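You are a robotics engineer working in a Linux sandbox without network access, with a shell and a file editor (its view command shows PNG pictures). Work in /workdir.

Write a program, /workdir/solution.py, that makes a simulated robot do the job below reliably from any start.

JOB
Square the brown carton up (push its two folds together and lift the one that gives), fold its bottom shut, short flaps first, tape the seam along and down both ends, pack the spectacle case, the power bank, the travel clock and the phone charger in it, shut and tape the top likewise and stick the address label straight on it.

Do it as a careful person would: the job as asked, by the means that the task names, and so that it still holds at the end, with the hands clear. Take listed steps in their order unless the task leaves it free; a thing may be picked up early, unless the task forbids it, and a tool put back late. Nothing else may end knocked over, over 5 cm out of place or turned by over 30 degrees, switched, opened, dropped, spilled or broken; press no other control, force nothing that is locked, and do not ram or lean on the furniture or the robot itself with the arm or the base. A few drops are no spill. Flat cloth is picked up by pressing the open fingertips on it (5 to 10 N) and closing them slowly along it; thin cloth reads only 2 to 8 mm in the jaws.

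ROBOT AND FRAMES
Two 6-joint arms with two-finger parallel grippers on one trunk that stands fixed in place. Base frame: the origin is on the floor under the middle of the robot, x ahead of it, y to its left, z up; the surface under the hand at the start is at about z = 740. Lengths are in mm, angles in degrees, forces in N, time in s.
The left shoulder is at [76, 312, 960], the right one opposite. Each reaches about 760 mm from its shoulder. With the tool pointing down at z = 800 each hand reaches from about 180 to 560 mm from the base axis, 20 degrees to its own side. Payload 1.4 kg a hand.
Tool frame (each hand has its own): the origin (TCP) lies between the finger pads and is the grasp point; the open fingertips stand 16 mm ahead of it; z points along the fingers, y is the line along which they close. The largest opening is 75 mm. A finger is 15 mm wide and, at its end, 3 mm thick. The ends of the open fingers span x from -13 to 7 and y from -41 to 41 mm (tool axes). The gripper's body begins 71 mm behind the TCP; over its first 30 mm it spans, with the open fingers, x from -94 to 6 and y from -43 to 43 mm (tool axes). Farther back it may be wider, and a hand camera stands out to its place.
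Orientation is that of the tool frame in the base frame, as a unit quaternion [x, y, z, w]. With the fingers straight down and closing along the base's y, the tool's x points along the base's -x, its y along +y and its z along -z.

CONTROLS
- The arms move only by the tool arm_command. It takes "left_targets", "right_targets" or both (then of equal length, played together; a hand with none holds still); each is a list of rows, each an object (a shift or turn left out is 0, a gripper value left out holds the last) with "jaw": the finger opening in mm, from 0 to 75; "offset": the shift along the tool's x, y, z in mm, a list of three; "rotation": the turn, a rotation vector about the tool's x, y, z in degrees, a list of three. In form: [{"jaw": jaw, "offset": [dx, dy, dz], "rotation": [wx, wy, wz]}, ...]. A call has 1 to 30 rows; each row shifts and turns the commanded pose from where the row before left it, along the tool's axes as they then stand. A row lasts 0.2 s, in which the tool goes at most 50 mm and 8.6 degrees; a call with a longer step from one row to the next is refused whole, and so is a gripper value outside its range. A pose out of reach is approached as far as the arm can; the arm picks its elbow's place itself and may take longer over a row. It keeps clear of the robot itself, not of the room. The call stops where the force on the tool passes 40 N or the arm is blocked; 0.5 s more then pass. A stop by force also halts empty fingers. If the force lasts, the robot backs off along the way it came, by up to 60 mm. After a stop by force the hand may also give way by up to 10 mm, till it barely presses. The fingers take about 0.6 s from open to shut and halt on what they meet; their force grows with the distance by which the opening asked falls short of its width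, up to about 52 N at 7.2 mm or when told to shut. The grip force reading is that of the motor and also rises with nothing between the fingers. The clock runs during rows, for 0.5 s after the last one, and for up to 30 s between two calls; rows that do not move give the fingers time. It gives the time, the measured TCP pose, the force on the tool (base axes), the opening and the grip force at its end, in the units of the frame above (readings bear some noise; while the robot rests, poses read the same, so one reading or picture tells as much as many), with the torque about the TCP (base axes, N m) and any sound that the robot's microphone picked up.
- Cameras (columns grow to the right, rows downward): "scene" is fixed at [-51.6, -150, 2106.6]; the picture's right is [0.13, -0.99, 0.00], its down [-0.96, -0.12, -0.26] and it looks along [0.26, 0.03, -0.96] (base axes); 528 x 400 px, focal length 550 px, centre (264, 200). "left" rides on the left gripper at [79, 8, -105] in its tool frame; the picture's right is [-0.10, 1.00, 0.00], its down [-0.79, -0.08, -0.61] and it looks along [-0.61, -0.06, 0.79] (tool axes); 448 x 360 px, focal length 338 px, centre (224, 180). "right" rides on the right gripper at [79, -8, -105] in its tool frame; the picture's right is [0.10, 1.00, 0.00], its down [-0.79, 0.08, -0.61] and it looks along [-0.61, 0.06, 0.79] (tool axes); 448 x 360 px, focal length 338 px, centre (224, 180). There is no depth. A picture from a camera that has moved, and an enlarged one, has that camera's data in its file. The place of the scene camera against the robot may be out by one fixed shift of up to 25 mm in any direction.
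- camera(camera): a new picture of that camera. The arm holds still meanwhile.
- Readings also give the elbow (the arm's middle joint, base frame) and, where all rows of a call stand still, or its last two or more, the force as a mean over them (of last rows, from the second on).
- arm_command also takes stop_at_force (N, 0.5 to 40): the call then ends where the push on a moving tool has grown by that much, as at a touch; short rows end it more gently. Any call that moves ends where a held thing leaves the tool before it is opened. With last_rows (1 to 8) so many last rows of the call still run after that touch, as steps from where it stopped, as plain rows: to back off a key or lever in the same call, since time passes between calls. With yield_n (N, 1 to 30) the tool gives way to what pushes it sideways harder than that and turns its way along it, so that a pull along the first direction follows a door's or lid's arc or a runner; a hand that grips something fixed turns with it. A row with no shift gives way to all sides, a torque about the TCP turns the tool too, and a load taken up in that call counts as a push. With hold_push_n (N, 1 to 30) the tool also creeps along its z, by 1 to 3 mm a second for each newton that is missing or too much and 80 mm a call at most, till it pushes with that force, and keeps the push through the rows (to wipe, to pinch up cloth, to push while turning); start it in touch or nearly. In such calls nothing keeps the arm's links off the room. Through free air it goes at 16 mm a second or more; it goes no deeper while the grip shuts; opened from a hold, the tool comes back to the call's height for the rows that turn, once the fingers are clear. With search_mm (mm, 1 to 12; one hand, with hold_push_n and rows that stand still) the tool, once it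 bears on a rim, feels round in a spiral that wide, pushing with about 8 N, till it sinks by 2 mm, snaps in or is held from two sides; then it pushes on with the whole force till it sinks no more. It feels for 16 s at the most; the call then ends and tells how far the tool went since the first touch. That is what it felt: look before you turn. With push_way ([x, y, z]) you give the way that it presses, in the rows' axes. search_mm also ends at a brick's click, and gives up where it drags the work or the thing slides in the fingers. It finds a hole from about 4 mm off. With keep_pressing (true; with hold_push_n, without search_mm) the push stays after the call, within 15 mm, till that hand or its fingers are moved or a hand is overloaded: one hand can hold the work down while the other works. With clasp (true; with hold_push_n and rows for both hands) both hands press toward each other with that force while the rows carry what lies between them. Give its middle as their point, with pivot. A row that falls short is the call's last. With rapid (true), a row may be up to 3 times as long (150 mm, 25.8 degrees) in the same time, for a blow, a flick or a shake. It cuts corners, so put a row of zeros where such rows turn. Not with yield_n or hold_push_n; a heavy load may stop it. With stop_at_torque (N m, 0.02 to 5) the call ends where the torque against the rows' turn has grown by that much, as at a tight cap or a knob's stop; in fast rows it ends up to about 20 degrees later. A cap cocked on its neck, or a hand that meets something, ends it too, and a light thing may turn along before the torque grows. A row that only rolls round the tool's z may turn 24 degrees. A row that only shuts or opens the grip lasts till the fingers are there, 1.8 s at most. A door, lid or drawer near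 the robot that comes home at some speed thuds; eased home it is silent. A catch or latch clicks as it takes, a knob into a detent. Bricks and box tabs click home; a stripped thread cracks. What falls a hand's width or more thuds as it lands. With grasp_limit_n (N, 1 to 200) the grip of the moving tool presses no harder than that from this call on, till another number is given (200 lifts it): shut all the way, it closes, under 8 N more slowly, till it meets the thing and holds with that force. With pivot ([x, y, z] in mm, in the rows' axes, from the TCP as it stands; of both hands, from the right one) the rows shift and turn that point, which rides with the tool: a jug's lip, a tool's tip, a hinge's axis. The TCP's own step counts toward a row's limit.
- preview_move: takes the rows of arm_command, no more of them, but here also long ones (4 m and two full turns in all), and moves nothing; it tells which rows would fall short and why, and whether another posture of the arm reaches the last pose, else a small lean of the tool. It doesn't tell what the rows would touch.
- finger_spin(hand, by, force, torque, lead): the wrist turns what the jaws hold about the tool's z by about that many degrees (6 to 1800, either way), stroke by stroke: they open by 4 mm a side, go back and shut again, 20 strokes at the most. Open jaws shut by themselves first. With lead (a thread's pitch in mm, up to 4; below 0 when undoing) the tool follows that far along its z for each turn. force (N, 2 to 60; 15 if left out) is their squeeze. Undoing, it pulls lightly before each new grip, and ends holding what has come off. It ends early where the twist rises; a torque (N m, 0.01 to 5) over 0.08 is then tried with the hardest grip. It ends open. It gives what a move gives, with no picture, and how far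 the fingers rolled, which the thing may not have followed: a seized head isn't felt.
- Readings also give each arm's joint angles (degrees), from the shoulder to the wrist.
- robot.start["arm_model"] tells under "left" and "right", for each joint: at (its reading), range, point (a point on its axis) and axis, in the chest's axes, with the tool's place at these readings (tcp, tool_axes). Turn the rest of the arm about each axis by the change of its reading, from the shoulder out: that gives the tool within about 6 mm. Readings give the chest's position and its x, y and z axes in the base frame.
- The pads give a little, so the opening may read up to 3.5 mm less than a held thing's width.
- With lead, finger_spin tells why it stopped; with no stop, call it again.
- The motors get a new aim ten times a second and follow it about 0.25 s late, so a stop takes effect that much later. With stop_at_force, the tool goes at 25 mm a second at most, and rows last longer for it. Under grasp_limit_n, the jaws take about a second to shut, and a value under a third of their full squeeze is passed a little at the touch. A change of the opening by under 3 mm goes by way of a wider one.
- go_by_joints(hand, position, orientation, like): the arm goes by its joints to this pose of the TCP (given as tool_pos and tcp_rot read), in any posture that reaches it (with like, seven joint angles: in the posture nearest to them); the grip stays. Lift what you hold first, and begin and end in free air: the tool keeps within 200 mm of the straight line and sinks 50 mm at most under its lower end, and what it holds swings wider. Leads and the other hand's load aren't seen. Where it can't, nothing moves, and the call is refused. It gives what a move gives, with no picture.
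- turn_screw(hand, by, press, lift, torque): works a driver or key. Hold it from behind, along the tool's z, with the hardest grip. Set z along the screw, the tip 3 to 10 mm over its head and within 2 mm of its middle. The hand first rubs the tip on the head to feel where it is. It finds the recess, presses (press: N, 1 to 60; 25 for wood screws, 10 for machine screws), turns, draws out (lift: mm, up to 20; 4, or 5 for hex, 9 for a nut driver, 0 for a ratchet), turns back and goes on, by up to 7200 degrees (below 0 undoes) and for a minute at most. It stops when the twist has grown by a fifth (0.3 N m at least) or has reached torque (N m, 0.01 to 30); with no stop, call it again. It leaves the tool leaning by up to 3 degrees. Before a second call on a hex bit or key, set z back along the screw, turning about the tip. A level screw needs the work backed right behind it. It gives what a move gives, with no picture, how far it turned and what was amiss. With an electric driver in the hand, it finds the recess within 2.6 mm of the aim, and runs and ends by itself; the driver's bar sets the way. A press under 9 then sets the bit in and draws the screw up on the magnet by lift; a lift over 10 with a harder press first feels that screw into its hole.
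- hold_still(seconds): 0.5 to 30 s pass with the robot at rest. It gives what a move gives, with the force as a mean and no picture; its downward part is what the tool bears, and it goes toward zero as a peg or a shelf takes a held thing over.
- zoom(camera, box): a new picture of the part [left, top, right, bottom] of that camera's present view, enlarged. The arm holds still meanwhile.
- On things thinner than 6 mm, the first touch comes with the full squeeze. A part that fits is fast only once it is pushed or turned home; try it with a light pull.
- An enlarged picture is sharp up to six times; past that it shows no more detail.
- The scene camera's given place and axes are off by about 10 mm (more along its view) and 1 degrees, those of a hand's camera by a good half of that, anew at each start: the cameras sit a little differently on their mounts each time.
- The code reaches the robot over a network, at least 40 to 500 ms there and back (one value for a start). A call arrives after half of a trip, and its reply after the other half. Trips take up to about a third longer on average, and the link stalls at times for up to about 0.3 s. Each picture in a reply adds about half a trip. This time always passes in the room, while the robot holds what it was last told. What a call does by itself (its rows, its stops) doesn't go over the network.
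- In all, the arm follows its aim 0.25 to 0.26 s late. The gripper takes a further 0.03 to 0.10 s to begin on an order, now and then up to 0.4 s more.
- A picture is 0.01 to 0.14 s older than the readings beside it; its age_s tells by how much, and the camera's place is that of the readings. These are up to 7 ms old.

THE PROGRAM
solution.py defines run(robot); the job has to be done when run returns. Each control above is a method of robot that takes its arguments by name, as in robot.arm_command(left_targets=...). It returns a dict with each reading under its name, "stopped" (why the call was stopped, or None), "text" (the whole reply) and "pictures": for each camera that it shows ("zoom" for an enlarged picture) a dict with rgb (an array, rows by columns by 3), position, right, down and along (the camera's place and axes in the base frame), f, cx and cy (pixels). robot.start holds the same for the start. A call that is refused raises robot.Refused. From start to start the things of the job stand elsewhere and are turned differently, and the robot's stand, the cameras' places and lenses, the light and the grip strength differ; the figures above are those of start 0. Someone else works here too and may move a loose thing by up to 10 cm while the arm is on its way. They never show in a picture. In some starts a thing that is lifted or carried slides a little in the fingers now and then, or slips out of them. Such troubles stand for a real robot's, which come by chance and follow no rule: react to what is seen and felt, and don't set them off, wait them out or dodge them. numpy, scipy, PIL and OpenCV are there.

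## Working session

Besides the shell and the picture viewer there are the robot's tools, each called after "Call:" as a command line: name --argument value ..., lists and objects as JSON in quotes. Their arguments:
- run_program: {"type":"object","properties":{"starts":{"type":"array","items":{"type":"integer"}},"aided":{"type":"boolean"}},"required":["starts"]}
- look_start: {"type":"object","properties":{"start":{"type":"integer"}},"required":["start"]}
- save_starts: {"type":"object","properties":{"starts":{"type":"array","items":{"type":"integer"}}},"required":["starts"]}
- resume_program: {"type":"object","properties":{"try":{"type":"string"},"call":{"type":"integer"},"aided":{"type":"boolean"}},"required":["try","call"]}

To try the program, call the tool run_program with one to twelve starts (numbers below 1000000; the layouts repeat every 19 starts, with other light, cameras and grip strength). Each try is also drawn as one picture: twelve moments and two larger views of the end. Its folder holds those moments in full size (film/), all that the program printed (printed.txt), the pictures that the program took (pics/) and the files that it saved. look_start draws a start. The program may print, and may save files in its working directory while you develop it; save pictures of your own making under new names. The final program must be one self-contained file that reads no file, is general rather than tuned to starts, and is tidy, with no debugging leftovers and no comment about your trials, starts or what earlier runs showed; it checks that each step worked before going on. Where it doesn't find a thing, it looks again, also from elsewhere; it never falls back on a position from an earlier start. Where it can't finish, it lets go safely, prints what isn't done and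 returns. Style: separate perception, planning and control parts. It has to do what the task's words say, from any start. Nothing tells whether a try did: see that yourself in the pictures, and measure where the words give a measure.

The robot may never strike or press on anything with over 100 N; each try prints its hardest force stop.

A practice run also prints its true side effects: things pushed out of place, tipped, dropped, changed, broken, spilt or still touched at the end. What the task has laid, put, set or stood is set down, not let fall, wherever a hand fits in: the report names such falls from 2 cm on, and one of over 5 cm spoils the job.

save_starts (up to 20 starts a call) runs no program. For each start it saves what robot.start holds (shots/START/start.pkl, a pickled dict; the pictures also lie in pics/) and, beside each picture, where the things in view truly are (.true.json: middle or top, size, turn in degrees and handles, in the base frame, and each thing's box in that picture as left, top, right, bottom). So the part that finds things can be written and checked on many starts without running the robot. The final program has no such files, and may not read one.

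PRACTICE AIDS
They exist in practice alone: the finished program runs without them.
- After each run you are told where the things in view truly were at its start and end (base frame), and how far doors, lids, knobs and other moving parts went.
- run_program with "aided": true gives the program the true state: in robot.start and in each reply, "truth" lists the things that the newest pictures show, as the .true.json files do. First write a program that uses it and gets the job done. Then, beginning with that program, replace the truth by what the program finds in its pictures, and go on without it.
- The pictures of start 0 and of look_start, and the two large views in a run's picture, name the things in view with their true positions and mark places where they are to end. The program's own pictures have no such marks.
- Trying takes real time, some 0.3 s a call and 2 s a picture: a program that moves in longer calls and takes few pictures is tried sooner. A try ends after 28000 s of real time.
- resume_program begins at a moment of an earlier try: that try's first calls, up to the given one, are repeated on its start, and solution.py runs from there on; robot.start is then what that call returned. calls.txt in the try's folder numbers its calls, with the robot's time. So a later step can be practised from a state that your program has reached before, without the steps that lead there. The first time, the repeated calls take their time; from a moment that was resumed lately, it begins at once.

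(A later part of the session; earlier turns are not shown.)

Call:
run_program --starts '[190,194,207,197,198,199,201,204,206,208]' --aided true

```text
start 190: the program ran to its end; ended at 1659 s after 701 calls; force stops 0; side effects: none; picture: runs/118_start190/film.png
truly, at the start (base frame, mm): brown carton middle [270.0, -113.0, 742.0], turned -85.0 degrees; spectacle case middle [346.0, 208.0, 757.0], turned -148.0 degrees; brown carton inside top [226.0, -117.0, 818.0], turned -85.0 degrees; power bank middle [306.0, 68.0, 751.0], turned -61.0 degrees; travel clock middle [428.0, 79.0, 753.0], turned 6.0 degrees; phone charger middle [523.0, 230.0, 754.0], turned -112.0 degrees; address label middle [530.0, 94.0, 815.0], turned -96.0 degrees; brown carton front top flap middle [359.0, -105.0, 742.0], turned to 0.0 degrees (shut 90.0, open 0.0); brown carton back top flap middle [372.0, -254.0, 751.0], turned to 0.0 degrees (shut 90.0, open 0.0); brown carton left top flap middle [352.0, -70.0, 748.0], turned to 0.0 degrees (shut 90.0, open 0.0); carton leaflet middle [569.0, -210.0, 883.0], turned -90.0 degrees; brown carton back wall middle [283.0, -262.0, 751.0], turned to 178.0 degrees (shut 90.0, open 0.0); brown carton left wall middle [267.0, -78.0, 748.0], turned to 2.0 degrees (shut 90.0, open 0.0); brown carton back bottom flap middle [195.0, -270.0, 751.0], turned to 0.0 degrees (shut 90.0, open 0.0); brown carton left bottom flap middle [183.0, -85.0, 748.0], turned to 0.0 degrees (shut 90.0, open 0.0); label feeder middle [556.0, 91.0, 777.0], turned -96.0 degrees
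truly, at the end (base frame, mm): brown carton middle [483.0, -113.0, 792.0], turned -88.0 degrees; address label middle [372.0, -104.0, 845.0], turned -178.0 degrees; brown carton right top flap middle [409.0, -189.0, 839.0], turned to 90.0 degrees (shut 90.0, open 0.0); brown carton right wall middle [410.0, -227.0, 792.0], turned to 90.1 degrees (shut 90.0, open 0.0); brown carton back top flap middle [368.0, -117.0, 843.0], turned to 90.3 degrees (shut 90.0, open 0.0); red tape gun middle [415.0, -524.0, 769.0], turned 13.0 degrees; brown carton back wall middle [329.0, -118.0, 792.0], turned to 89.9 degrees (shut 90.0, open 0.0); brown carton front top flap middle [445.0, -114.0, 843.0], turned to 90.2 degrees (shut 90.0, open 0.0); carton leaflet middle [569.0, -210.0, 883.0], turned -90.0 degrees; brown carton left top flap middle [404.0, -42.0, 839.0], turned to 90.0 degrees (shut 90.0, open 0.0)
truly, parts that move: brown carton front top flap turns from 90 (shut) to 0 (open) degrees: 0 at the start, -1.7 to 90.3 on the way, 90.2 at the end; brown carton back top flap turns from 90 (shut) to 0 (open) degrees: 0 at the start, 0 to 90.3 on the way, 90.3 at the end; brown carton left top flap turns from 90 (shut) to 0 (open) degrees: 0 at the start, 0 to 138.6 on the way, 90 at the end; brown carton back wall turns from 90 (shut) to 0 (open) degrees: 178 at the start, 45 to 178 on the way, 89.9 at the end; brown carton left wall turns from 90 (shut) to 0 (open) degrees: 2 at the start, 2 to 135 on the way, 90.1 at the end; brown carton back bottom flap turns from 90 (shut) to 0 (open) degrees: 0 at the start, 0 to 90.6 on the way, 90 at the end; brown carton left bottom flap turns from 90 (shut) to 0 (open) degrees: 0 at the start, 0 to 157.5 on the way, 89.7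 at the end; brown carton front bottom flap turns from 90 (shut) to 0 (open) degrees: 0 at the start, 0 to 90.5 on the way, 90.3 at the end
1@51 2@83 3@140 4@156 5@185 6@199 7@231 8@249 9@321 10@333 11@347 12@394 13@435 14@482 15@526 16@557 17@576 18@636 19@651 20@671 21@694 22@699 23@701 real 1555 cpu 232

start 194: the program ran to its end; ended at 1464 s after 665 calls; force stops 0; side effects: none; picture: runs/118_start194/film.png
truly, at the start (base frame, mm): spectacle case middle [428.0, 152.0, 757.0], turned -109.0 degrees; brown carton inside top [326.0, -250.0, 818.0], turned -101.0 degrees; power bank middle [299.0, -6.0, 751.0], turned 149.0 degrees; travel clock middle [418.0, -35.0, 753.0], turned 119.0 degrees; phone charger middle [609.0, 191.0, 754.0], turned -96.0 degrees; address label middle [589.0, 67.0, 815.0], turned -86.0 degrees; brown carton left bottom flap middle [293.0, -208.0, 748.0], turned to 0.0 degrees (shut 90.0, open 0.0); brown carton front bottom flap middle [282.0, -242.0, 742.0], turned to 0.0 degrees (shut 90.0, open 0.0); brown carton left wall middle [376.0, -225.0, 748.0], turned to 2.0 degrees (shut 90.0, open 0.0); brown carton back bottom flap middle [253.0, -389.0, 751.0], turned to 0.0 degrees (shut 90.0, open 0.0); brown carton back wall middle [340.0, -406.0, 751.0], turned to 178.0 degrees (shut 90.0, open 0.0); brown carton left top flap middle [460.0, -241.0, 748.0], turned to 0.0 degrees (shut 90.0, open 0.0); brown carton front top flap middle [457.0, -276.0, 742.0], turned to 0.0 degrees (shut 90.0, open 0.0); brown carton back top flap middle [427.0, -423.0, 751.0], turned to 0.0 degrees (shut 90.0, open 0.0); carton leaflet middle [598.0, -236.0, 883.0], turned -87.0 degrees; red tape gun middle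 [456.0, -578.0, 769.0], turned -7.0 degrees
truly, at the end (base frame, mm): brown carton middle [491.0, -119.0, 792.0], turned -91.0 degrees; address label middle [386.0, -112.0, 845.0], turned -178.0 degrees; brown carton right top flap middle [414.0, -192.0, 839.0], turned to 89.9 degrees (shut 90.0, open 0.0); brown carton right wall middle [413.0, -230.0, 792.0], turned to 90.0 degrees (shut 90.0, open 0.0); brown carton back top flap middle [376.0, -118.0, 843.0], turned to 90.2 degrees (shut 90.0, open 0.0); brown carton back wall middle [337.0, -117.0, 792.0], turned to 90.0 degrees (shut 90.0, open 0.0); brown carton front top flap middle [453.0, -119.0, 843.0], turned to 90.1 degrees (shut 90.0, open 0.0); red tape gun middle [460.0, -573.0, 769.0], turned -7.0 degrees; carton leaflet middle [602.0, -236.0, 883.0], turned -88.0 degrees; brown carton left top flap middle [415.0, -45.0, 839.0], turned to 89.9 degrees (shut 90.0, open 0.0)
truly, parts that move: brown carton left bottom flap turns from 90 (shut) to 0 (open) degrees: 0 at the start, 0 to 157.9 on the way, 89.7 at the end; brown carton front bottom flap turns from 90 (shut) to 0 (open) degrees: 0 at the start, 0 to 90.6 on the way, 90 at the end; brown carton left wall turns from 90 (shut) to 0 (open) degrees: 2 at the start, 2 to 135 on the way, 90 at the end; brown carton back bottom flap turns from 90 (shut) to 0 (open) degrees: 0 at the start, 0 to 90.6 on the way, 90 at the end; brown carton back wall turns from 90 (shut) to 0 (open) degrees: 178 at the start, 45 to 178 on the way, 90 at the end; brown carton left top flap turns from 90 (shut) to 0 (open) degrees: 0 at the start, 0 to 138.5 on the way, 89.9 at the end; brown carton front top flap turns from 90 (shut) to 0 (open) degrees: 0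 at the start, -1.1 to 90.3 on the way, 90.1 at the end; brown carton back top flap turns from 90 (shut) to 0 (open) degrees: 0 at the start, -0.8 to 90.3 on the way, 90.2 at the end
1@50 2@82 3@117 4@132 5@161 6@174 7@206 8@225 9@297 10@309 11@322 12@371 13@410 14@459 15@500 16@519 17@539 18@600 19@615 20@636 21@658 22@663 23@665 real 1308 cpu 167

start 207: the program ran to its end; ended at 566 s after 261 calls; force stops 0; side effects: lost label is still touched; picture: runs/118_start207/film.png
truly, at the start (base frame, mm): spectacle case middle [544.0, 212.0, 757.0], turned 34.0 degrees; brown carton inside top [394.0, -200.0, 818.0], turned -98.0 degrees; power bank middle [349.0, -17.0, 751.0], turned -18.0 degrees; travel clock middle [403.0, 223.0, 753.0], turned 112.0 degrees; phone charger middle [455.0, 21.0, 754.0], turned -12.0 degrees; address label middle [550.0, 33.0, 815.0], turned -80.0 degrees; brown carton front bottom flap middle [350.0, -194.0, 742.0], turned to 0.0 degrees (shut 90.0, open 0.0); brown carton left bottom flap middle [358.0, -160.0, 748.0], turned to 0.0 degrees (shut 90.0, open 0.0); brown carton back bottom flap middle [330.0, -343.0, 751.0], turned to 0.0 degrees (shut 90.0, open 0.0); brown carton left wall middle [443.0, -171.0, 748.0], turned to 2.0 degrees (shut 90.0, open 0.0); brown carton back wall middle [418.0, -355.0, 751.0], turned to 178.0 degrees (shut 90.0, open 0.0); brown carton front top flap middle [526.0, -218.0, 742.0], turned to 0.0 degrees (shut 90.0, open 0.0); brown carton left top flap middle [527.0, -183.0, 748.0], turned to 0.0 degrees (shut 90.0, open 0.0); brown carton back top flap middle [506.0, -366.0, 751.0], turned to 0.0 degrees (shut 90.0, open 0.0); carton leaflet middle [662.0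, -267.0, 883.0], turned -90.0 degrees; label feeder middle [576.0, 38.0, 777.0], turned -80.0 degrees
truly, at the end (base frame, mm): brown carton middle [438.0, -177.0, 742.0], turned -105.0 degrees; spectacle case middle [544.0, 212.0, 757.0], turned 34.0 degrees; brown carton inside top [395.0, -166.0, 819.0], turned -105.0 degrees; power bank middle [311.0, 223.0, 751.0], turned -2.0 degrees; phone charger middle [453.0, 142.0, 754.0], turned -76.0 degrees; address label middle [551.0, 32.0, 816.0], turned -80.0 degrees; brown carton right wall middle [394.0, -345.0, 784.0], turned to 33.9 degrees (shut 90.0, open 0.0); brown carton left wall middle [450.0, -130.0, 787.0], turned to 33.9 degrees (shut 90.0, open 0.0); brown carton back wall middle [407.0, -298.0, 829.0], turned to 146.1 degrees (shut 90.0, open 0.0); brown carton right bottom flap middle [312.0, -323.0, 785.0], turned to 1.2 degrees (shut 90.0, open 0.0); brown carton left bottom flap middle [368.0, -109.0, 787.0], turned to 0.1 degrees (shut 90.0, open 0.0); brown carton back bottom flap middle [321.0, -275.0, 829.0], turned to 0.0 degrees (shut 90.0, open 0.0); brown carton left top flap middle [532.0, -152.0, 787.0], turned to 0.1 degrees (shut 90.0, open 0.0); brown carton back top flap middle [493.0, -320.0, 829.0], turned to 0.1 degrees (shut 90.0, open 0.0); brown carton front bottom flap middle [352.0, -155.0, 742.0], turned to -0.0 degrees (shut 90.0, open 0.0); label feeder middle [576.0, 37.0, 777.0], turned -80.0 degrees
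truly, parts that move: brown carton front bottom flap turns from 90 (shut) to 0 (open) degrees: 0 at the start, 0 to 0 on the way, -0 at the end; brown carton left bottom flap turns from 90 (shut) to 0 (open) degrees: 0 at the start, 0 to 0.1 on the way, 0.1 at the end; brown carton back bottom flap turns from 90 (shut) to 0 (open) degrees: 0 at the start, 0 to 0 on the way, 0 at the end; brown carton left wall turns from 90 (shut) to 0 (open) degrees: 2 at the start, 2 to 82.6 on the way, 33.9 at the end; brown carton back wall turns from 90 (shut) to 0 (open) degrees: 178 at the start, 97.4 to 178 on the way, 146.1 at the end; brown carton front top flap turns from 90 (shut) to 0 (open) degrees: 0 at the start, 0 to 0.4 on the way, 0.4 at the end; brown carton left top flap turns from 90 (shut) to 0 (open) degrees: 0 at the start, 0 to 0.1 on the way, 0.1 at the end; brown carton back top flap turns from 90 (shut) to 0 (open) degrees: 0 at the start, 0 to 0.1 on the way, 0.1 at the end
1@50 2@83 3@126 4@144 <164> Setback: the fold did not give
<188> Setback: the fingers slid off the fold
<205> Setback: can't multiply sequence by non-int of type 'numpy.bool'
<224> Setback: can't multiply sequence by non-int of type 'numpy.bool'
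<243> Setback: can't multiply sequence by non-int of type 'numpy.bool'
<261> Setback: can't multiply sequence by non-int of type 'numpy.bool'
FAIL 4 squaring the carton up 261 Setback("can't multiply sequence by non-int of type 'numpy.bool'")
real 571 cpu 116

start 197: the program ran to its end; ended at 1620 s after 674 calls; force stops 0; side effects: none; picture: runs/118_start197/film.png
truly, at the start (base frame, mm): brown carton middle [340.0, -195.0, 742.0], turned -90.0 degrees; spectacle case middle [423.0, 201.0, 757.0], turned 80.0 degrees; brown carton inside top [295.0, -195.0, 818.0], turned -90.0 degrees; power bank middle [218.0, 106.0, 751.0], turned 9.0 degrees; travel clock middle [421.0, -15.0, 753.0], turned -11.0 degrees; phone charger middle [285.0, 221.0, 754.0], turned 159.0 degrees; address label middle [510.0, 70.0, 815.0], turned -90.0 degrees; brown carton left bottom flap middle [255.0, -160.0, 748.0], turned to 0.0 degrees (shut 90.0, open 0.0); brown carton front bottom flap middle [251.0, -195.0, 742.0], turned to 0.0 degrees (shut 90.0, open 0.0); brown carton left wall middle [340.0, -160.0, 748.0], turned to 2.0 degrees (shut 90.0, open 0.0); brown carton left top flap middle [425.0, -160.0, 748.0], turned to 0.0 degrees (shut 90.0, open 0.0); brown carton back bottom flap middle [251.0, -345.0, 751.0], turned to 0.0 degrees (shut 90.0, open 0.0); brown carton front top flap middle [429.0, -195.0, 742.0], turned to 0.0 degrees (shut 90.0, open 0.0); brown carton back wall middle [340.0, -345.0, 751.0], turned to 178.0 degrees (shut 90.0, open 0.0); carton leaflet middle [568.0, -260.0, 883.0], turned -90.0 degrees; brown carton back top flap middle [429.0, -345.0, 751.0], turned to 0.0 degrees (shut 90.0, open 0.0)
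truly, at the end (base frame, mm): brown carton middle [479.0, -119.0, 792.0], turned -89.0 degrees; address label middle [373.0, -119.0, 845.0], turned -179.0 degrees; brown carton right top flap middle [403.0, -194.0, 837.0], turned to 92.8 degrees (shut 90.0, open 0.0); brown carton right wall middle [404.0, -232.0, 792.0], turned to 90.0 degrees (shut 90.0, open 0.0); brown carton back top flap middle [364.0, -120.0, 843.0], turned to 90.4 degrees (shut 90.0, open 0.0); brown carton back wall middle [326.0, -121.0, 792.0], turned to 90.0 degrees (shut 90.0, open 0.0); brown carton front top flap middle [441.0, -120.0, 843.0], turned to 90.3 degrees (shut 90.0, open 0.0); red tape gun middle [387.0, -589.0, 769.0], turned 4.0 degrees; carton leaflet middle [568.0, -260.0, 883.0], turned -90.0 degrees; brown carton left top flap middle [401.0, -46.0, 839.0], turned to 90.4 degrees (shut 90.0, open 0.0); brown carton left wall middle [401.0, -8.0, 792.0], turned to 90.0 degrees (shut 90.0, open 0.0)
truly, parts that move: brown carton left bottom flap turns from 90 (shut) to 0 (open) degrees: 0 at the start, 0 to 157.7 on the way, 89.7 at the end; brown carton front bottom flap turns from 90 (shut) to 0 (open) degrees: 0 at the start, 0 to 90.7 on the way, 90.3 at the end; brown carton left wall turns from 90 (shut) to 0 (open) degrees: 2 at the start, 2 to 135.1 on the way, 90 at the end; brown carton left top flap turns from 90 (shut) to 0 (open) degrees: 0 at the start, 0 to 138.5 on the way, 90.4 at the end; brown carton back bottom flap turns from 90 (shut) to 0 (open) degrees: 0 at the start, 0 to 90.6 on the way, 90 at the end; brown carton front top flap turns from 90 (shut) to 0 (open) degrees: 0 at the start, -1.5 to 90.5 on the way, 90.3 at the end; brown carton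 back wall turns from 90 (shut) to 0 (open) degrees: 178 at the start, 45 to 178 on the way, 90 at the end; brown carton back top flap turns from 90 (shut) to 0 (open) degrees: 0 at the start, 0 to 90.5 on the way, 90.4 at the end
1@51 2@83 3@100 <115> Setback: stopped in row 2 (right hand): the held thing left the tool; the commanded pose is now the measured one
4@127 5@157 6@170 7@201 8@219 9@293 10@306 11@319 12@363 13@409 14@460 15@499 16@530 17@550 18@611 19@624 20@643 21@667 22@672 23@674 real 1497 cpu 213

start 198: the program ran to its end; ended at 1578 s after 695 calls; force stops 0; side effects: none; picture: runs/118_start198/film.png
truly, at the start (base frame, mm): brown carton middle [340.0, -145.0, 742.0], turned -90.0 degrees; spectacle case middle [257.0, 113.0, 757.0], turned -76.0 degrees; brown carton inside top [295.0, -145.0, 818.0], turned -90.0 degrees; power bank middle [233.0, 20.0, 751.0], turned 99.0 degrees; travel clock middle [477.0, 247.0, 753.0], turned -108.0 degrees; phone charger middle [394.0, 265.0, 754.0], turned -91.0 degrees; address label middle [510.0, 120.0, 815.0], turned -90.0 degrees; brown carton left bottom flap middle [255.0, -110.0, 748.0], turned to 0.0 degrees (shut 90.0, open 0.0); brown carton front bottom flap middle [251.0, -145.0, 742.0], turned to 0.0 degrees (shut 90.0, open 0.0); brown carton left wall middle [340.0, -110.0, 748.0], turned to 2.0 degrees (shut 90.0, open 0.0); label feeder middle [536.0, 120.0, 777.0], turned -90.0 degrees; brown carton left top flap middle [425.0, -110.0, 748.0], turned to 0.0 degrees (shut 90.0, open 0.0); brown carton front top flap middle [429.0, -145.0, 742.0], turned to 0.0 degrees (shut 90.0, open 0.0); brown carton back bottom flap middle [251.0, -295.0, 751.0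], turned to 0.0 degrees (shut 90.0, open 0.0); brown carton back wall middle [340.0, -295.0, 751.0], turned to 178.0 degrees (shut 90.0, open 0.0); brown carton right bottom flap middle [255.0, -330.0, 744.0], turned to -0.0 degrees (shut 90.0, open 0.0)
truly, at the end (base frame, mm): brown carton middle [480.0, -120.0, 792.0], turned -89.0 degrees; address label middle [377.0, -112.0, 846.0], turned -179.0 degrees; brown carton right top flap middle [405.0, -195.0, 837.0], turned to 92.9 degrees (shut 90.0, open 0.0); brown carton right wall middle [406.0, -233.0, 792.0], turned to 90.1 degrees (shut 90.0, open 0.0); brown carton back top flap middle [365.0, -122.0, 843.0], turned to 90.3 degrees (shut 90.0, open 0.0); red tape gun middle [383.0, -546.0, 769.0], turned 5.0 degrees; brown carton back wall middle [327.0, -123.0, 792.0], turned to 89.9 degrees (shut 90.0, open 0.0); brown carton front top flap middle [442.0, -121.0, 843.0], turned to 90.3 degrees (shut 90.0, open 0.0); carton leaflet middle [569.0, -210.0, 883.0], turned -90.0 degrees; brown carton left top flap middle [402.0, -48.0, 839.0], turned to 90.1 degrees (shut 90.0, open 0.0); label feeder middle [536.0, 120.0, 777.0], turned -90.0 degrees
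truly, parts that move: brown carton left bottom flap turns from 90 (shut) to 0 (open) degrees: 0 at the start, 0 to 154.8 on the way, 89.7 at the end; brown carton front bottom flap turns from 90 (shut) to 0 (open) degrees: 0 at the start, -1.3 to 90.6 on the way, 90 at the end; brown carton left wall turns from 90 (shut) to 0 (open) degrees: 2 at the start, 2 to 135 on the way, 90.1 at the end; brown carton left top flap turns from 90 (shut) to 0 (open) degrees: 0 at the start, 0 to 138.5 on the way, 90.1 at the end; brown carton front top flap turns from 90 (shut) to 0 (open) degrees: 0 at the start, -1.5 to 90.5 on the way, 90.3 at the end; brown carton back bottom flap turns from 90 (shut) to 0 (open) degrees: 0 at the start, 0 to 90.6 on the way, 90 at the end; brown carton back wall turns from 90 (shut) to 0 (open) degrees: 178 at the start, 45 to 178 on the way, 89.9 at the end; brown carton right bottom flap turns from 90 (shut) to 0 (open) degrees: -0 at the start, -0 to 155.1 on the way, 89.7 at the end
1@47 2@79 3@116 4@133 5@162 6@175 7@194 8@214 9@286 10@299 11@312 12@358 13@401 14@453 15@499 16@530 <542> Setback: stopped in row 1 (left hand): the arm was blocked (hand on something outside); the commanded pose is now the measured one
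17@573 18@632 19@647 20@666 21@687 22@693 23@695 real 1562 cpu 229

start 199: the program ran to its end; ended at 1574 s after 671 calls; force stops 0; side effects: none; picture: runs/118_start199/film.png
truly, at the start (base frame, mm): brown carton inside top [295.0, -145.0, 818.0], turned -90.0 degrees; power bank middle [363.0, 45.0, 751.0], turned 102.0 degrees; travel clock middle [380.0, 220.0, 753.0], turned 115.0 degrees; phone charger middle [497.0, 243.0, 754.0], turned 21.0 degrees; address label middle [510.0, 120.0, 815.0], turned -90.0 degrees; brown carton left wall middle [340.0, -110.0, 748.0], turned to 2.0 degrees (shut 90.0, open 0.0); brown carton left bottom flap middle [255.0, -110.0, 748.0], turned to 0.0 degrees (shut 90.0, open 0.0); brown carton front bottom flap middle [251.0, -145.0, 742.0], turned to 0.0 degrees (shut 90.0, open 0.0); brown carton left top flap middle [425.0, -110.0, 748.0], turned to 0.0 degrees (shut 90.0, open 0.0); brown carton front top flap middle [429.0, -145.0, 742.0], turned to 0.0 degrees (shut 90.0, open 0.0); brown carton back wall middle [340.0, -295.0, 751.0], turned to 178.0 degrees (shut 90.0, open 0.0); brown carton back bottom flap middle [251.0, -295.0, 751.0], turned to 0.0 degrees (shut 90.0, open 0.0); carton leaflet middle [569.0, -210.0, 883.0], turned -90.0 degrees; brown carton back top flap middle [429.0, -295.0, 751.0], turned to 0.0 degrees (shut 90.0, open 0.0); brown carton right wall middle [340.0, -330.0, 744.0], turned to 2.0 degrees (shut 90.0, open 0.0); brown carton right bottom flap middle [255.0, -330.0, 744.0], turned to -0.0 degrees (shut 90.0, open 0.0)
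truly, at the end (base frame, mm): brown carton middle [478.0, -118.0, 792.0], turned -89.0 degrees; address label middle [374.0, -111.0, 845.0], turned -178.0 degrees; brown carton right top flap middle [402.0, -194.0, 837.0], turned to 92.8 degrees (shut 90.0, open 0.0); brown carton right wall middle [403.0, -232.0, 792.0], turned to 89.3 degrees (shut 90.0, open 0.0); red tape gun middle [373.0, -540.0, 769.0], turned 6.0 degrees; brown carton back top flap middle [362.0, -122.0, 843.0], turned to 90.3 degrees (shut 90.0, open 0.0); brown carton back wall middle [324.0, -122.0, 792.0], turned to 90.7 degrees (shut 90.0, open 0.0); brown carton front top flap middle [439.0, -118.0, 843.0], turned to 90.3 degrees (shut 90.0, open 0.0); carton leaflet middle [569.0, -210.0, 883.0], turned -90.0 degrees; brown carton left top flap middle [400.0, -46.0, 839.0], turned to 90.0 degrees (shut 90.0, open 0.0); label feeder middle [536.0, 120.0, 777.0], turned -90.0 degrees; brown carton left wall middle [399.0, -8.0, 792.0], turned to 89.3 degrees (shut 90.0, open 0.0)
truly, parts that move: brown carton left wall turns from 90 (shut) to 0 (open) degrees: 2 at the start, 2 to 135 on the way, 89.3 at the end; brown carton left bottom flap turns from 90 (shut) to 0 (open) degrees: 0 at the start, 0 to 156.6 on the way, 89.7 at the end; brown carton front bottom flap turns from 90 (shut) to 0 (open) degrees: 0 at the start, -1.3 to 90.6 on the way, 90 at the end; brown carton left top flap turns from 90 (shut) to 0 (open) degrees: 0 at the start, 0 to 138.5 on the way, 90 at the end; brown carton front top flap turns from 90 (shut) to 0 (open) degrees: 0 at the start, -3.5 to 90.4 on the way, 90.3 at the end; brown carton back wall turns from 90 (shut) to 0 (open) degrees: 178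 at the start, 45 to 178 on the way, 90.7 at the end; brown carton back bottom flap turns from 90 (shut) to 0 (open) degrees: 0 at the start, 0 to 90.6 on the way, 90 at the end; brown carton back top flap turns from 90 (shut) to 0 (open) degrees: 0 at the start, 0 to 90.5 on the way, 90.3 at the end
1@51 2@83 3@101 4@118 5@147 6@160 7@192 8@210 9@283 10@296 11@309 12@352 13@397 14@447 15@489 16@519 17@539 18@603 19@618 20@639 21@664 22@669 23@671 real 1344 cpu 184

start 201: the program ran to its end; ended at 1687 s after 687 calls; force stops 0; side effects: none; picture: runs/118_start201/film.png
truly, at the start (base frame, mm): brown carton middle [331.0, -158.0, 742.0], turned -103.0 degrees; spectacle case middle [265.0, 74.0, 757.0], turned 6.0 degrees; brown carton inside top [287.0, -148.0, 818.0], turned -103.0 degrees; power bank middle [397.0, 42.0, 751.0], turned -171.0 degrees; travel clock middle [344.0, 295.0, 753.0], turned 117.0 degrees; phone charger middle [354.0, 175.0, 754.0], turned -98.0 degrees; address label middle [510.0, 137.0, 815.0], turned -122.0 degrees; brown carton left wall middle [338.0, -123.0, 748.0], turned to 2.0 degrees (shut 90.0, open 0.0); brown carton left bottom flap middle [256.0, -105.0, 748.0], turned to 0.0 degrees (shut 90.0, open 0.0); brown carton front bottom flap middle [244.0, -138.0, 742.0], turned to 0.0 degrees (shut 90.0, open 0.0); brown carton left top flap middle [421.0, -142.0, 748.0], turned to 0.0 degrees (shut 90.0, open 0.0); brown carton front top flap middle [417.0, -177.0, 742.0], turned to 0.0 degrees (shut 90.0, open 0.0); brown carton back wall middle [298.0, -304.0, 751.0], turned to 178.0 degrees (shut 90.0, open 0.0); brown carton back bottom flap middle [211.0, -284.0, 751.0], turned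 to 0.0 degrees (shut 90.0, open 0.0); label feeder middle [532.0, 123.0, 777.0], turned -122.0 degrees; brown carton back top flap middle [384.0, -323.0, 751.0], turned to 0.0 degrees (shut 90.0, open 0.0)
truly, at the end (base frame, mm): brown carton middle [464.0, -124.0, 792.0], turned -90.0 degrees; address label middle [358.0, -115.0, 845.0], turned -180.0 degrees; brown carton right top flap middle [386.0, -198.0, 839.0], turned to 90.0 degrees (shut 90.0, open 0.0); brown carton right wall middle [386.0, -236.0, 792.0], turned to 89.8 degrees (shut 90.0, open 0.0); brown carton back top flap middle [348.0, -125.0, 843.0], turned to 90.3 degrees (shut 90.0, open 0.0); brown carton back wall middle [310.0, -124.0, 792.0], turned to 90.2 degrees (shut 90.0, open 0.0); brown carton front top flap middle [425.0, -124.0, 843.0], turned to 90.2 degrees (shut 90.0, open 0.0); carton leaflet middle [561.0, -260.0, 883.0], turned -88.0 degrees; red tape gun middle [405.0, -577.0, 769.0], turned -11.0 degrees; brown carton left top flap middle [387.0, -51.0, 839.0], turned to 90.0 degrees (shut 90.0, open 0.0); label feeder middle [532.0, 123.0, 777.0], turned -122.0 degrees; brown carton left wall middle [387.0, -13.0, 792.0], turned to 89.8 degrees (shut 90.0, open 0.0)
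truly, parts that move: brown carton left wall turns from 90 (shut) to 0 (open) degrees: 2 at the start, 2 to 135 on the way, 89.8 at the end; brown carton left bottom flap turns from 90 (shut) to 0 (open) degrees: 0 at the start, 0 to 153.3 on the way, 89.7 at the end; brown carton front bottom flap turns from 90 (shut) to 0 (open) degrees: 0 at the start, 0 to 90.8 on the way, 90 at the end; brown carton left top flap turns from 90 (shut) to 0 (open) degrees: 0 at the start, 0 to 138.6 on the way, 90 at the end; brown carton front top flap turns from 90 (shut) to 0 (open) degrees: 0 at the start, -2.3 to 90.3 on the way, 90.2 at the end; brown carton back wall turns from 90 (shut) to 0 (open) degrees: 178 at the start, 45 to 178 on the way, 90.2 at the end; brown carton back bottom flap turns from 90 (shut) to 0 (open) degrees: 0 at the start, 0 to 90.5 on the way, 90 at the end; brown carton back top flap turns from 90 (shut) to 0 (open) degrees: 0 at the start, 0 to 90.3 on the way, 90.3 at the end
1@48 2@80 3@114 4@131 5@161 6@186 7@218 8@237 9@311 10@324 11@337 12@381 13@426 14@473 15@520 16@538 17@558 18@618 19@633 20@653 21@680 22@685 23@687 real 1513 cpu 206

start 204: the program ran to its end; ended at 1710 s after 706 calls; force stops 0; side effects: none; picture: runs/118_start204/film.png
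truly, at the start (base frame, mm): brown carton middle [305.0, -81.0, 742.0], turned -86.0 degrees; brown carton inside top [260.0, -84.0, 818.0], turned -86.0 degrees; power bank middle [243.0, 127.0, 751.0], turned 67.0 degrees; travel clock middle [343.0, 134.0, 753.0], turned -175.0 degrees; phone charger middle [366.0, 260.0, 754.0], turned 108.0 degrees; address label middle [472.0, 150.0, 815.0], turned -80.0 degrees; brown carton left wall middle [303.0, -46.0, 748.0], turned to 2.0 degrees (shut 90.0, open 0.0); brown carton left bottom flap middle [218.0, -51.0, 748.0], turned to 0.0 degrees (shut 90.0, open 0.0); brown carton front bottom flap middle [216.0, -87.0, 742.0], turned to 0.0 degrees (shut 90.0, open 0.0); brown carton left top flap middle [387.0, -40.0, 748.0], turned to 0.0 degrees (shut 90.0, open 0.0); brown carton front top flap middle [393.0, -75.0, 742.0], turned to 0.0 degrees (shut 90.0, open 0.0); label feeder middle [498.0, 154.0, 777.0], turned -80.0 degrees; brown carton back wall middle [314.0, -230.0, 751.0], turned to 178.0 degrees (shut 90.0, open 0.0); brown carton back bottom flap middle [226.0, -236.0, 751.0], turned to 0.0 degrees (shut 90.0, open 0.0); brown carton back top flap middle [403.0, -225.0, 751.0], turned to 0.0 degrees (shut 90.0, open 0.0); brown carton right wall middle [317.0, -266.0, 744.0], turned to 2.0 degrees (shut 90.0, open 0.0)
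truly, at the end (base frame, mm): brown carton middle [470.0, -122.0, 792.0], turned -89.0 degrees; address label middle [368.0, -116.0, 845.0], turned -180.0 degrees; brown carton right top flap middle [394.0, -197.0, 839.0], turned to 90.0 degrees (shut 90.0, open 0.0); brown carton right wall middle [395.0, -235.0, 792.0], turned to 89.6 degrees (shut 90.0, open 0.0); red tape gun middle [411.0, -472.0, 769.0], turned 5.0 degrees; brown carton back top flap middle [354.0, -125.0, 843.0], turned to 90.3 degrees (shut 90.0, open 0.0); brown carton back wall middle [316.0, -125.0, 792.0], turned to 90.4 degrees (shut 90.0, open 0.0); brown carton front top flap middle [432.0, -123.0, 843.0], turned to 90.2 degrees (shut 90.0, open 0.0); brown carton left top flap middle [392.0, -50.0, 839.0], turned to 90.0 degrees (shut 90.0, open 0.0); carton leaflet middle [563.0, -166.0, 883.0], turned -87.0 degrees; label feeder middle [498.0, 154.0, 777.0], turned -80.0 degrees; brown carton left wall middle [391.0, -12.0, 792.0], turned to 89.6 degrees (shut 90.0, open 0.0)
truly, parts that move: brown carton left wall turns from 90 (shut) to 0 (open) degrees: 2 at the start, 2 to 135.1 on the way, 89.6 at the end; brown carton left bottom flap turns from 90 (shut) to 0 (open) degrees: 0 at the start, 0 to 154.8 on the way, 89.7 at the end; brown carton front bottom flap turns from 90 (shut) to 0 (open) degrees: 0 at the start, 0 to 90.5 on the way, 90 at the end; brown carton left top flap turns from 90 (shut) to 0 (open) degrees: 0 at the start, 0 to 138.6 on the way, 90 at the end; brown carton front top flap turns from 90 (shut) to 0 (open) degrees: 0 at the start, -1.6 to 90.3 on the way, 90.2 at the end; brown carton back wall turns from 90 (shut) to 0 (open) degrees: 178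 at the start, 45 to 178 on the way, 90.4 at the end; brown carton back bottom flap turns from 90 (shut) to 0 (open) degrees: 0 at the start, 0 to 90.5 on the way, 90 at the end; brown carton back top flap turns from 90 (shut) to 0 (open) degrees: 0 at the start, -11.9 to 90.3 on the way, 90.3 at the end
1@51 2@83 3@116 4@133 5@162 6@187 7@206 8@229 9@310 10@327 11@341 12@384 13@429 14@472 15@511 16@556 17@576 18@641 19@654 20@675 21@698 22@704 23@706 real 1736 cpu 306

start 206: the program ran to its end; ended at 1695 s after 694 calls; force stops 0; side effects: none; picture: runs/118_start206/film.png
truly, at the start (base frame, mm): spectacle case middle [288.0, 232.0, 757.0], turned 174.0 degrees; brown carton inside top [295.0, -195.0, 818.0], turned -90.0 degrees; power bank middle [216.0, 51.0, 751.0], turned 1.0 degrees; travel clock middle [511.0, 181.0, 753.0], turned -37.0 degrees; phone charger middle [401.0, 166.0, 754.0], turned -56.0 degrees; address label middle [510.0, 70.0, 815.0], turned -90.0 degrees; brown carton left bottom flap middle [255.0, -160.0, 748.0], turned to 0.0 degrees (shut 90.0, open 0.0); brown carton left wall middle [340.0, -160.0, 748.0], turned to 2.0 degrees (shut 90.0, open 0.0); brown carton front bottom flap middle [251.0, -195.0, 742.0], turned to 0.0 degrees (shut 90.0, open 0.0); brown carton left top flap middle [425.0, -160.0, 748.0], turned to 0.0 degrees (shut 90.0, open 0.0); brown carton front top flap middle [429.0, -195.0, 742.0], turned to 0.0 degrees (shut 90.0, open 0.0); brown carton back bottom flap middle [251.0, -345.0, 751.0], turned to 0.0 degrees (shut 90.0, open 0.0); brown carton back wall middle [340.0, -345.0, 751.0], turned to 178.0 degrees (shut 90.0, open 0.0); carton leaflet middle [568.0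, -260.0, 883.0], turned -90.0 degrees; brown carton back top flap middle [429.0, -345.0, 751.0], turned to 0.0 degrees (shut 90.0, open 0.0); label feeder middle [536.0, 70.0, 777.0], turned -90.0 degrees
truly, at the end (base frame, mm): brown carton middle [484.0, -111.0, 792.0], turned -88.0 degrees; address label middle [377.0, -118.0, 845.0], turned -178.0 degrees; brown carton right top flap middle [409.0, -186.0, 839.0], turned to 90.0 degrees (shut 90.0, open 0.0); brown carton right wall middle [410.0, -225.0, 792.0], turned to 90.1 degrees (shut 90.0, open 0.0); brown carton back top flap middle [368.0, -114.0, 843.0], turned to 90.3 degrees (shut 90.0, open 0.0); brown carton back wall middle [330.0, -115.0, 792.0], turned to 89.9 degrees (shut 90.0, open 0.0); red tape gun middle [385.0, -586.0, 769.0], turned 6.0 degrees; carton leaflet middle [568.0, -260.0, 883.0], turned -90.0 degrees; brown carton front top flap middle [445.0, -112.0, 843.0], turned to 90.2 degrees (shut 90.0, open 0.0); brown carton left top flap middle [404.0, -39.0, 839.0], turned to 90.0 degrees (shut 90.0, open 0.0); brown carton left wall middle [403.0, -1.0, 792.0], turned to 90.1 degrees (shut 90.0, open 0.0)
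truly, parts that move: brown carton left bottom flap turns from 90 (shut) to 0 (open) degrees: 0 at the start, 0 to 155.4 on the way, 89.7 at the end; brown carton left wall turns from 90 (shut) to 0 (open) degrees: 2 at the start, 2 to 135 on the way, 90.1 at the end; brown carton front bottom flap turns from 90 (shut) to 0 (open) degrees: 0 at the start, 0 to 90.6 on the way, 90 at the end; brown carton left top flap turns from 90 (shut) to 0 (open) degrees: 0 at the start, 0 to 138.6 on the way, 90 at the end; brown carton front top flap turns from 90 (shut) to 0 (open) degrees: 0 at the start, -2.6 to 90.3 on the way, 90.2 at the end; brown carton back bottom flap turns from 90 (shut) to 0 (open) degrees: 0 at the start, 0 to 90.6 on the way, 90 at the end; brown carton back wall turns from 90 (shut) to 0 (open) degrees: 178 at the start, 45 to 178 on the way, 89.9 at the end; brown carton back top flap turns from 90 (shut) to 0 (open) degrees: 0 at the start, -0.2 to 90.3 on the way, 90.3 at the end
1@50 2@82 3@108 4@126 5@155 6@168 7@199 8@219 9@288 10@301 11@314 12@360 13@407 14@463 15@513 16@544 17@566 18@626 19@641 20@660 21@687 22@692 23@694 real 1582 cpu 247

start 208: the program ran to its end; ended at 1609 s after 659 calls; force stops 0; side effects: none; picture: runs/118_start208/film.png
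truly, at the start (base frame, mm): brown carton middle [291.0, -139.0, 742.0], turned -80.0 degrees; brown carton inside top [247.0, -147.0, 818.0], turned -80.0 degrees; power bank middle [264.0, 95.0, 751.0], turned -160.0 degrees; travel clock middle [389.0, 119.0, 753.0], turned -149.0 degrees; phone charger middle [381.0, 346.0, 754.0], turned -49.0 degrees; address label middle [535.0, 215.0, 815.0], turned -94.0 degrees; brown carton left wall middle [286.0, -105.0, 748.0], turned to 2.0 degrees (shut 90.0, open 0.0); brown carton left top flap middle [369.0, -90.0, 748.0], turned to 0.0 degrees (shut 90.0, open 0.0); brown carton front top flap middle [379.0, -124.0, 742.0], turned to 0.0 degrees (shut 90.0, open 0.0); brown carton back wall middle [316.0, -287.0, 751.0], turned to 178.0 degrees (shut 90.0, open 0.0); carton leaflet middle [559.0, -191.0, 883.0], turned -91.0 degrees; brown carton back top flap middle [404.0, -272.0, 751.0], turned to 0.0 degrees (shut 90.0, open 0.0); brown carton back bottom flap middle [229.0, -302.0, 751.0], turned to 0.0 degrees (shut 90.0, open 0.0); brown carton right wall middle [322.0, -322.0, 744.0], turned to 2.0 degrees (shut 90.0, open 0.0); brown carton right top flap middle [406.0, -308.0, 744.0], turned to -0.0 degrees (shut 90.0, open 0.0); brown carton right bottom flap middle [238.0, -336.0, 744.0], turned to -0.0 degrees (shut 90.0, open 0.0)
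truly, at the end (base frame, mm): brown carton middle [477.0, -122.0, 792.0], turned -89.0 degrees; address label middle [371.0, -115.0, 845.0], turned -178.0 degrees; brown carton right top flap middle [401.0, -197.0, 839.0], turned to 89.9 degrees (shut 90.0, open 0.0); brown carton right wall middle [402.0, -235.0, 792.0], turned to 89.7 degrees (shut 90.0, open 0.0); red tape gun middle [364.0, -508.0, 769.0], turned 10.0 degrees; brown carton back top flap middle [361.0, -125.0, 843.0], turned to 90.2 degrees (shut 90.0, open 0.0); brown carton back wall middle [323.0, -126.0, 792.0], turned to 90.3 degrees (shut 90.0, open 0.0); brown carton front top flap middle [439.0, -122.0, 843.0], turned to 90.1 degrees (shut 90.0, open 0.0); carton leaflet middle [559.0, -191.0, 883.0], turned -91.0 degrees; brown carton left top flap middle [398.0, -50.0, 839.0], turned to 89.9 degrees (shut 90.0, open 0.0); label feeder middle [560.0, 213.0, 777.0], turned -94.0 degrees
truly, parts that move: brown carton left wall turns from 90 (shut) to 0 (open) degrees: 2 at the start, 2 to 135 on the way, 89.7 at the end; brown carton left top flap turns from 90 (shut) to 0 (open) degrees: 0 at the start, 0 to 138.6 on the way, 89.9 at the end; brown carton front top flap turns from 90 (shut) to 0 (open) degrees: 0 at the start, -3.3 to 90.3 on the way, 90.1 at the end; brown carton back wall turns from 90 (shut) to 0 (open) degrees: 178 at the start, 45 to 178 on the way, 90.3 at the end; brown carton back top flap turns from 90 (shut) to 0 (open) degrees: 0 at the start, 0 to 90.3 on the way, 90.2 at the end; brown carton back bottom flap turns from 90 (shut) to 0 (open) degrees: 0 at the start, -0.8 to 90.6 on the way, 90 at the end; brown carton right wall turns from 90 (shut) to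 0 (open) degrees: 2 at the start, 2 to 135 on the way, 89.7 at the end; brown carton right top flap turns from 90 (shut) to 0 (open) degrees: -0 at the start, -0 to 138.7 on the way, 89.9 at the end
1@49 2@81 3@112 4@131 5@160 6@173 7@206 8@225 9@294 10@306 11@319 12@365 13@408 14@440 15@483 16@514 17@535 18@596 19@610 20@630 21@652 22@657 23@659 real 1468 cpu 195
```

```bash
cd /workdir && cp dev/final_117.py solution.py; ls runs/118_start207; grep -n -A16 "Traceback" runs/118_start207/log.txt | cut -c1-200 | head -50; grep -n "def " src/70_job.py | sed -n 1,30p; sed -n 30,135p src/55_movements.py
```

```text
calls.txt
film
film.png
k_0079_spot.pkl
k_0079_survey.pkl
k_0082_spot.pkl
k_0092_spot.pkl
k_0096_spot.pkl
k_0102_spot.pkl
k_0114_spot.pkl
k_0117_spot.pkl
k_0129_spot.pkl
k_0135_spot.pkl
k_0148_carton.pkl
k_0152_carton.pkl
k_0172_carton.pkl
k_0176_carton.pkl
k_0194_carton.pkl
k_0198_carton.pkl
k_0212_carton.pkl
k_0216_carton.pkl
k_0232_carton.pkl
k_0236_carton.pkl
k_0250_carton.pkl
k_0254_carton.pkl
log.txt
pics
printed.txt
solution.py
state_1.pkl
state_2.pkl
state_3.pkl
state_4.pkl
294:# 261 Traceback (most recent call last):
295-  File "solution.py", line 2986, in run
296-    try: job.attempt(step, CFG.get('tries', 6))
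297-         ~~~~~~~~~~~^^^^^^^^^^^^^^^^^^^^^^^^^^^
298-  File "solution.py", line 2265, in attempt
299-    raise Setback(reason)
300-<run_path>.Setback: can't multiply sequence by non-int of type 'numpy.bool'
301-
8:    def __init__(self, robot):
18:    def calibrate(self):
42:    def leaflet_foot(self, y):
47:    def survey(self):
68:    def lay_out(self):
70:        def clear(x, y, beyond=0):
85:    def needed_slide(self):
90:    def make_room(self):
100:    def round_the_station(self):
104:    def put_aside(self, item, zones):
105:        def penalty(pose):
111:    def plan_squaring(self):
114:        def paths(**settings):
127:    def square_up(self):
134:        def tips():
137:        def at_fold(out, angle, force=(0, 0, 0)):
166:        def over(angle, force):
182:    def stationed(self, carton, **otherwise):
188:    def at_station(self, slack=1.0):
194:    def set_straight(self, slack=1.0):
200:    def tumble(self, angle=90, **outcome):
205:        def way_for(yaw, **settings):
209:        def paths(**settings):
213:        def penalty(**settings):
244:    def shift_gun(self, pose_for, settings, paths_for=lambda pose: []):
246:        def way_for(tilt, roll, last_roll, **others):
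249:        def paths(**chosen):
254:        def plan():
264:    def gun_crowding(self, pose):
273:    def ready_gun(self, tolerance=1):

class Squaring:
    """The left fingertips stop the carton's left fold while the right ones lift the other and carry it over.

    As it begins to open, both slide it away from the robot by `slide`, or its flaps would catch under the deck.
    """

    FOLD = (LENGTH + WIDTH) / 2
    ANGLES, FORCES = (0, 5, 12, 19, 28, 40, 60, 75, 90), (15, 15, 15, 14, 11, 8, 4, 3, 3)

    def __init__(self, carton, slide, x, left_tilt, left_late_tilt, left_lean, right_tilt, right_lean):
        self.carton, self.slide, self.x = carton, slide, x
        self.first_angle = carton.corner if carton.corner > 7 else 0.0
        self.frame = on_table(carton.x, carton.y, carton.yaw) @ shift(x)
        self.left_tilts, self.left_lean = (left_tilt, left_late_tilt), left_lean
        self.right_attitude = rx(right_tilt) @ ry(right_lean) @ DOWN
        self.left_fold = (LENGTH + WIDTH * cos(self.first_angle)) / 2

    def slid(self, angle):
        return np.interp(angle - self.first_angle, (4, 12), (0, self.slide))

    def left(self, out=0.0, up=0.0, force=(0, 0, 0), angle=0.0):
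        late = np.interp(angle, (35, 60), (0, 1))
        attitude = rx(-np.interp(late, (0, 1), self.left_tilts)) @ ry(self.left_lean) @ DOWN
        return tip_aim(self.frame, (self.slid(angle), self.left_fold + out, up + 2 * late), attitude, 0, force)

    def right(self, out=0.0, up=0.0, force=(0, 0, 0), angle=0.0):
        point = (self.slid(angle), self.left_fold - LENGTH - WIDTH * cos(angle) - out, WIDTH * sin(angle) + up)
        return tip_aim(self.frame, point, self.right_attitude, 0, force)

    def push(self, angle):
        """The force along the line from the right fold to the left one. With less, the whole carton would rise."""
        return np.interp(angle, self.ANGLES, self.FORCES) * unit(vec(0, LENGTH + WIDTH * cos(angle), -WIDTH * sin(angle)))

    def stages(self):
        return [self.first_angle] + [angle for angle in self.ANGLES if angle > self.first_angle + 3]

    def opened_to(self, corner):
        x, y, _ = place(self.frame, (self.slide - self.x, self.left_fold - 5 - (LENGTH + WIDTH * cos(corner)) / 2, 0))
        return replace(self.carton, x=x, y=y, corner=corner)


class Tumble:
    """Both hands clasp the carton's end walls, turn it over by an angle, away from the robot, and set it down."""

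    JAW, CLASP, SPAN = 62.0, 7.0, LENGTH + 14
    TILTS = {1: 57.0, -1: 53.0}         # any steeper, and the hands' bodies would meet the walls
    SETTINGS = dict(middle=(-20, 20), skew=(0, 12), short_by=(0, 9), x=(0, 12), z=(0, 12), turning_x=(0, 25))

    def __init__(self, before, after, angle, middle, skew, short_by, x, z, turning_x):
        self.before, self.after, self.angle, self.turning_x = before, after, angle, turning_x
        self.sweep = max(angle - abs(short_by), 0)      # the carton tips the rest of the way as it is set down
        self.first = {side: middle + side * skew - self.sweep / 2 for side in self.TILTS}
        self.spot = x, z
        self.corners = place(inv(shift(*before.pose[:3, 3]) @ rz(before.yaw)), np.vstack(before.solids()))
        self.edge = self.corners[place(ry(45), self.corners)[:, 2].argmin()]

    def frame(self, station):
        """The level frame in the carton's middle, placed as if the carton rolled home over its lower edge."""
        x, y, yaw, angle, lift = station
        ahead = (place(ry(self.angle), self.edge) - place(ry(max(angle, self.angle - 30)), self.edge))[0]
        return on_table(x, y, yaw) @ shift(ahead * (angle > 0), 0, lift - place(ry(angle), self.corners)[:, 2].min())

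    def aim(self, side, station, out=0.0, up=0.0, clasp=0.0):
        angle = station[3]
        point = place(ry(angle), (self.spot[0], side * (LENGTH / 2 + CARD + 2 + out), self.spot[1])) + up * UP
        attitude = ry(self.first[side] + min(angle, self.sweep)) @ rx(-side * self.TILTS[side]) @ rz(-90) @ DOWN
        return tip_aim(self.frame(station), point, attitude, self.JAW, (0, -side * clasp, 0.08 * clasp))

    def stations(self):
        """Place, angle turned and height over the table, from the clasp to the setting down."""
        a, b = self.before, self.after
        turning = [(b.x + self.turning_x * min(3 - 3 * share, 1), b.y, a.yaw + share * (b.yaw - a.yaw), share * self.sweep, 22)
                   for share in np.linspace(0.1, 1, 6)]
        return [(a.x, a.y, a.yaw, 0, 0), (a.x, a.y, a.yaw, 0, 28), *turning,
                (b.x, b.y, b.yaw, self.sweep, 14), (b.x, b.y, b.yaw, self.sweep, 0), (b.x, b.y, b.yaw, self.angle, -1)]

    def swept(self):
        """The places that the carton's corners pass as it turns, and those as it is set down."""
        places = [place(self.frame(station) @ ry(station[3]), self.corners) for station in self.stations()]
        return np.vstack(places[2:-4]), np.vstack(places[-4:])

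    def approach(self, side):
        return [self.aim(side, self.stations()[0], *away) for away in ((45, 35), (22, 0), (0, 0))]

    def carry(self, side):
        return [self.aim(side, station, clasp=self.CLASP) for station in self.stations()]

    def leave(self, side):
        return [self.aim(side, self.stations()[-1], *away) for away in ((0, 2), (22, 5), (45, 25))]


class Folding:
    """Each hand's shut fingers fold one of two opposite flaps in, so that their pushes cancel."""

    REACH = 52.0        # from the crease to the fingertips
    FLAPS, RESTING = {}, 0.0
    STAGES = ()         # angles, each with the force to push with
    HARDER = {}         # the extra forces to try at a stage where the flaps catch on the edges of those under them
    SHARE = {1: 1.0, -1: 0.4}       # each hand's part of these; the softer right arm would shoot off its flap

    def __init__(self, carton, braced=True, **settings):
        self.carton, self.braced, self.settings = carton, braced, settings

    def stance(self, side, angle):
        """The fingertips' shift and the tool's attitude, in the carton's axes."""
```

```bash
cd /workdir && dev/f 118 207 144 206 230 | head -70
```

```text
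# 144 DONE 3 clock 280.0 real 290.0 cpu 55.6
# 144 STEP 4 squaring the carton up
# 148 carton 0.86 419,-280/-8.1 c2.0 f[0 0 0 0] err [-8.9 0.1 -0.3] | c438,-206,742 y-98 t0
# 152 carton 0.92 420,-276/-8.0 c2.0 f[0 0 0 0] err [-7.1 4.6 -0.3] | c438,-206,742 y-98 t0?
# 152 squaring 0 {x=-18.2 left_tilt=34.3 left_late_tilt=53.4 left_lean=-34.5 right_tilt=35.2 right_lean=-7.0} 35.3 l3s28:table=6 l3s13:s label=2
# 156 levels [1.2 198.7 5.8 -4.6 -198.8 5. ]
# 157 contact [1.3 198.3 6.2 1.4 -169.8 12.4] 8 -0.6
# 158 0.0 147.2 [1.2 199.6 6.6 0.4 -169.6 11.6] c438,-206,742 y-98 t0?
# 159 5 147.2 [1. 199.7 6.4 -0.3 -168.5 23.3] c438,-206,742 y-98 t0?
# 160 12 147.8 [1.1 199.5 6.4 -2.2 -166.1 41.3] c438,-206,742 y-98 t0?
# 161 19 151.6 [1.7 200.4 6.9 1.1 -164.3 58.1] c438,-206,742 y-98 t0?
# 162 28 154.8 [1.4 200. 6.9 4.5 -160.3 76.4] c438,-206,742 y-98 t0?
# 163 40 163.0 [5.7 206.8 6.2 5.8 -148.4 100.2] c438,-206,742 y-98 t0?
# 164 SETBACK the fold did not give | square_up:2429
# 172 carton 0.95 420,-254/-12.4 c4.5 f[0 0 0 0] err [-7.5 4.6 -0.3] | c444,-186,742 y-102 t0
# 176 carton 0.93 421,-255/-12.5 c4.5 f[0 0 0 0] err [-6.3 4.4 -0.3] | c444,-186,742 y-102 t0
# 176 squaring 0 {x=-9.6 left_tilt=27.3 left_late_tilt=56.8 left_lean=-27.8 right_tilt=34.5 right_lean=-5.5} 71.4 l3s5:table=6 l3s12:s label=-14
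# 180 levels [1.7 192.9 5.8 -1.6 -200.2 5.8]
# 181 contact [1.5 192.6 5.8 1.8 -176.9 15.6] 9.3 0.4
# 182 0.0 145.2 [-1.2 190.6 7.1 -1. -176.5 15.3] c445,-177,742 y-102 t0
# 183 5 145.9 [-1.9 190.8 7. -2.5 -175.7 27.9] c444,-177,742 y-103 t0
# 184 12 145.9 [-1.4 191.3 7.1 -3. -171.7 44.4] c444,-177,742 y-103 t0
# 185 19 146.2 [-2.1 190.3 7.2 -3.6 -167.2 62.1] c443,-177,742 y-103 t0
# 186 28 146.8 [-2. 190.3 7.4 -2.7 -157.2 83.6] c443,-178,742 y-103 t0
# 187 40 144.9 [-1.1 184.6 11.1 -0.9 -142.8 110.5] c443,-184,745 y-103 t2
# 188 60 104.7 [-5.2 169.5 54.8 3.7 -103.2 146.4] c436,-198,768 y-100 t14
# 188 SETBACK the fingers slid off the fold | square_up:2431
# 194 carton 0.95 415,-235/-15.2 c37.4 f[0 0 0 0] err [-6.8 1.5 -0.3] | c437,-179,742 y-105 t0
# 198 carton 0.96 416,-236/-15.3 c37.4 f[0 0 0 0] err [-5.2 0.6 -0.3] | c437,-179,742 y-105 t0
# 198 squaring 0 {x=0.1 left_tilt=33.2 left_late_tilt=45.6 left_lean=-30.9 right_tilt=36.3 right_lean=-1.2} 104.1 l3s15:s label=-18
# 202 levels [4.5 173.7 14.2 -3.3 -215.7 5.5]
# 204 contact [5.1 173.1 14.5 -3.1 -154.4 102.5] 7 2.6
# 205 contact [5.2 173.3 14.4 -1.8 -153.9 101.6] 5.0 0.8
# 205 SETBACK can't multiply sequence by non-int of type 'numpy.bool' | square_up:2424 move:1874 play:1839
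```

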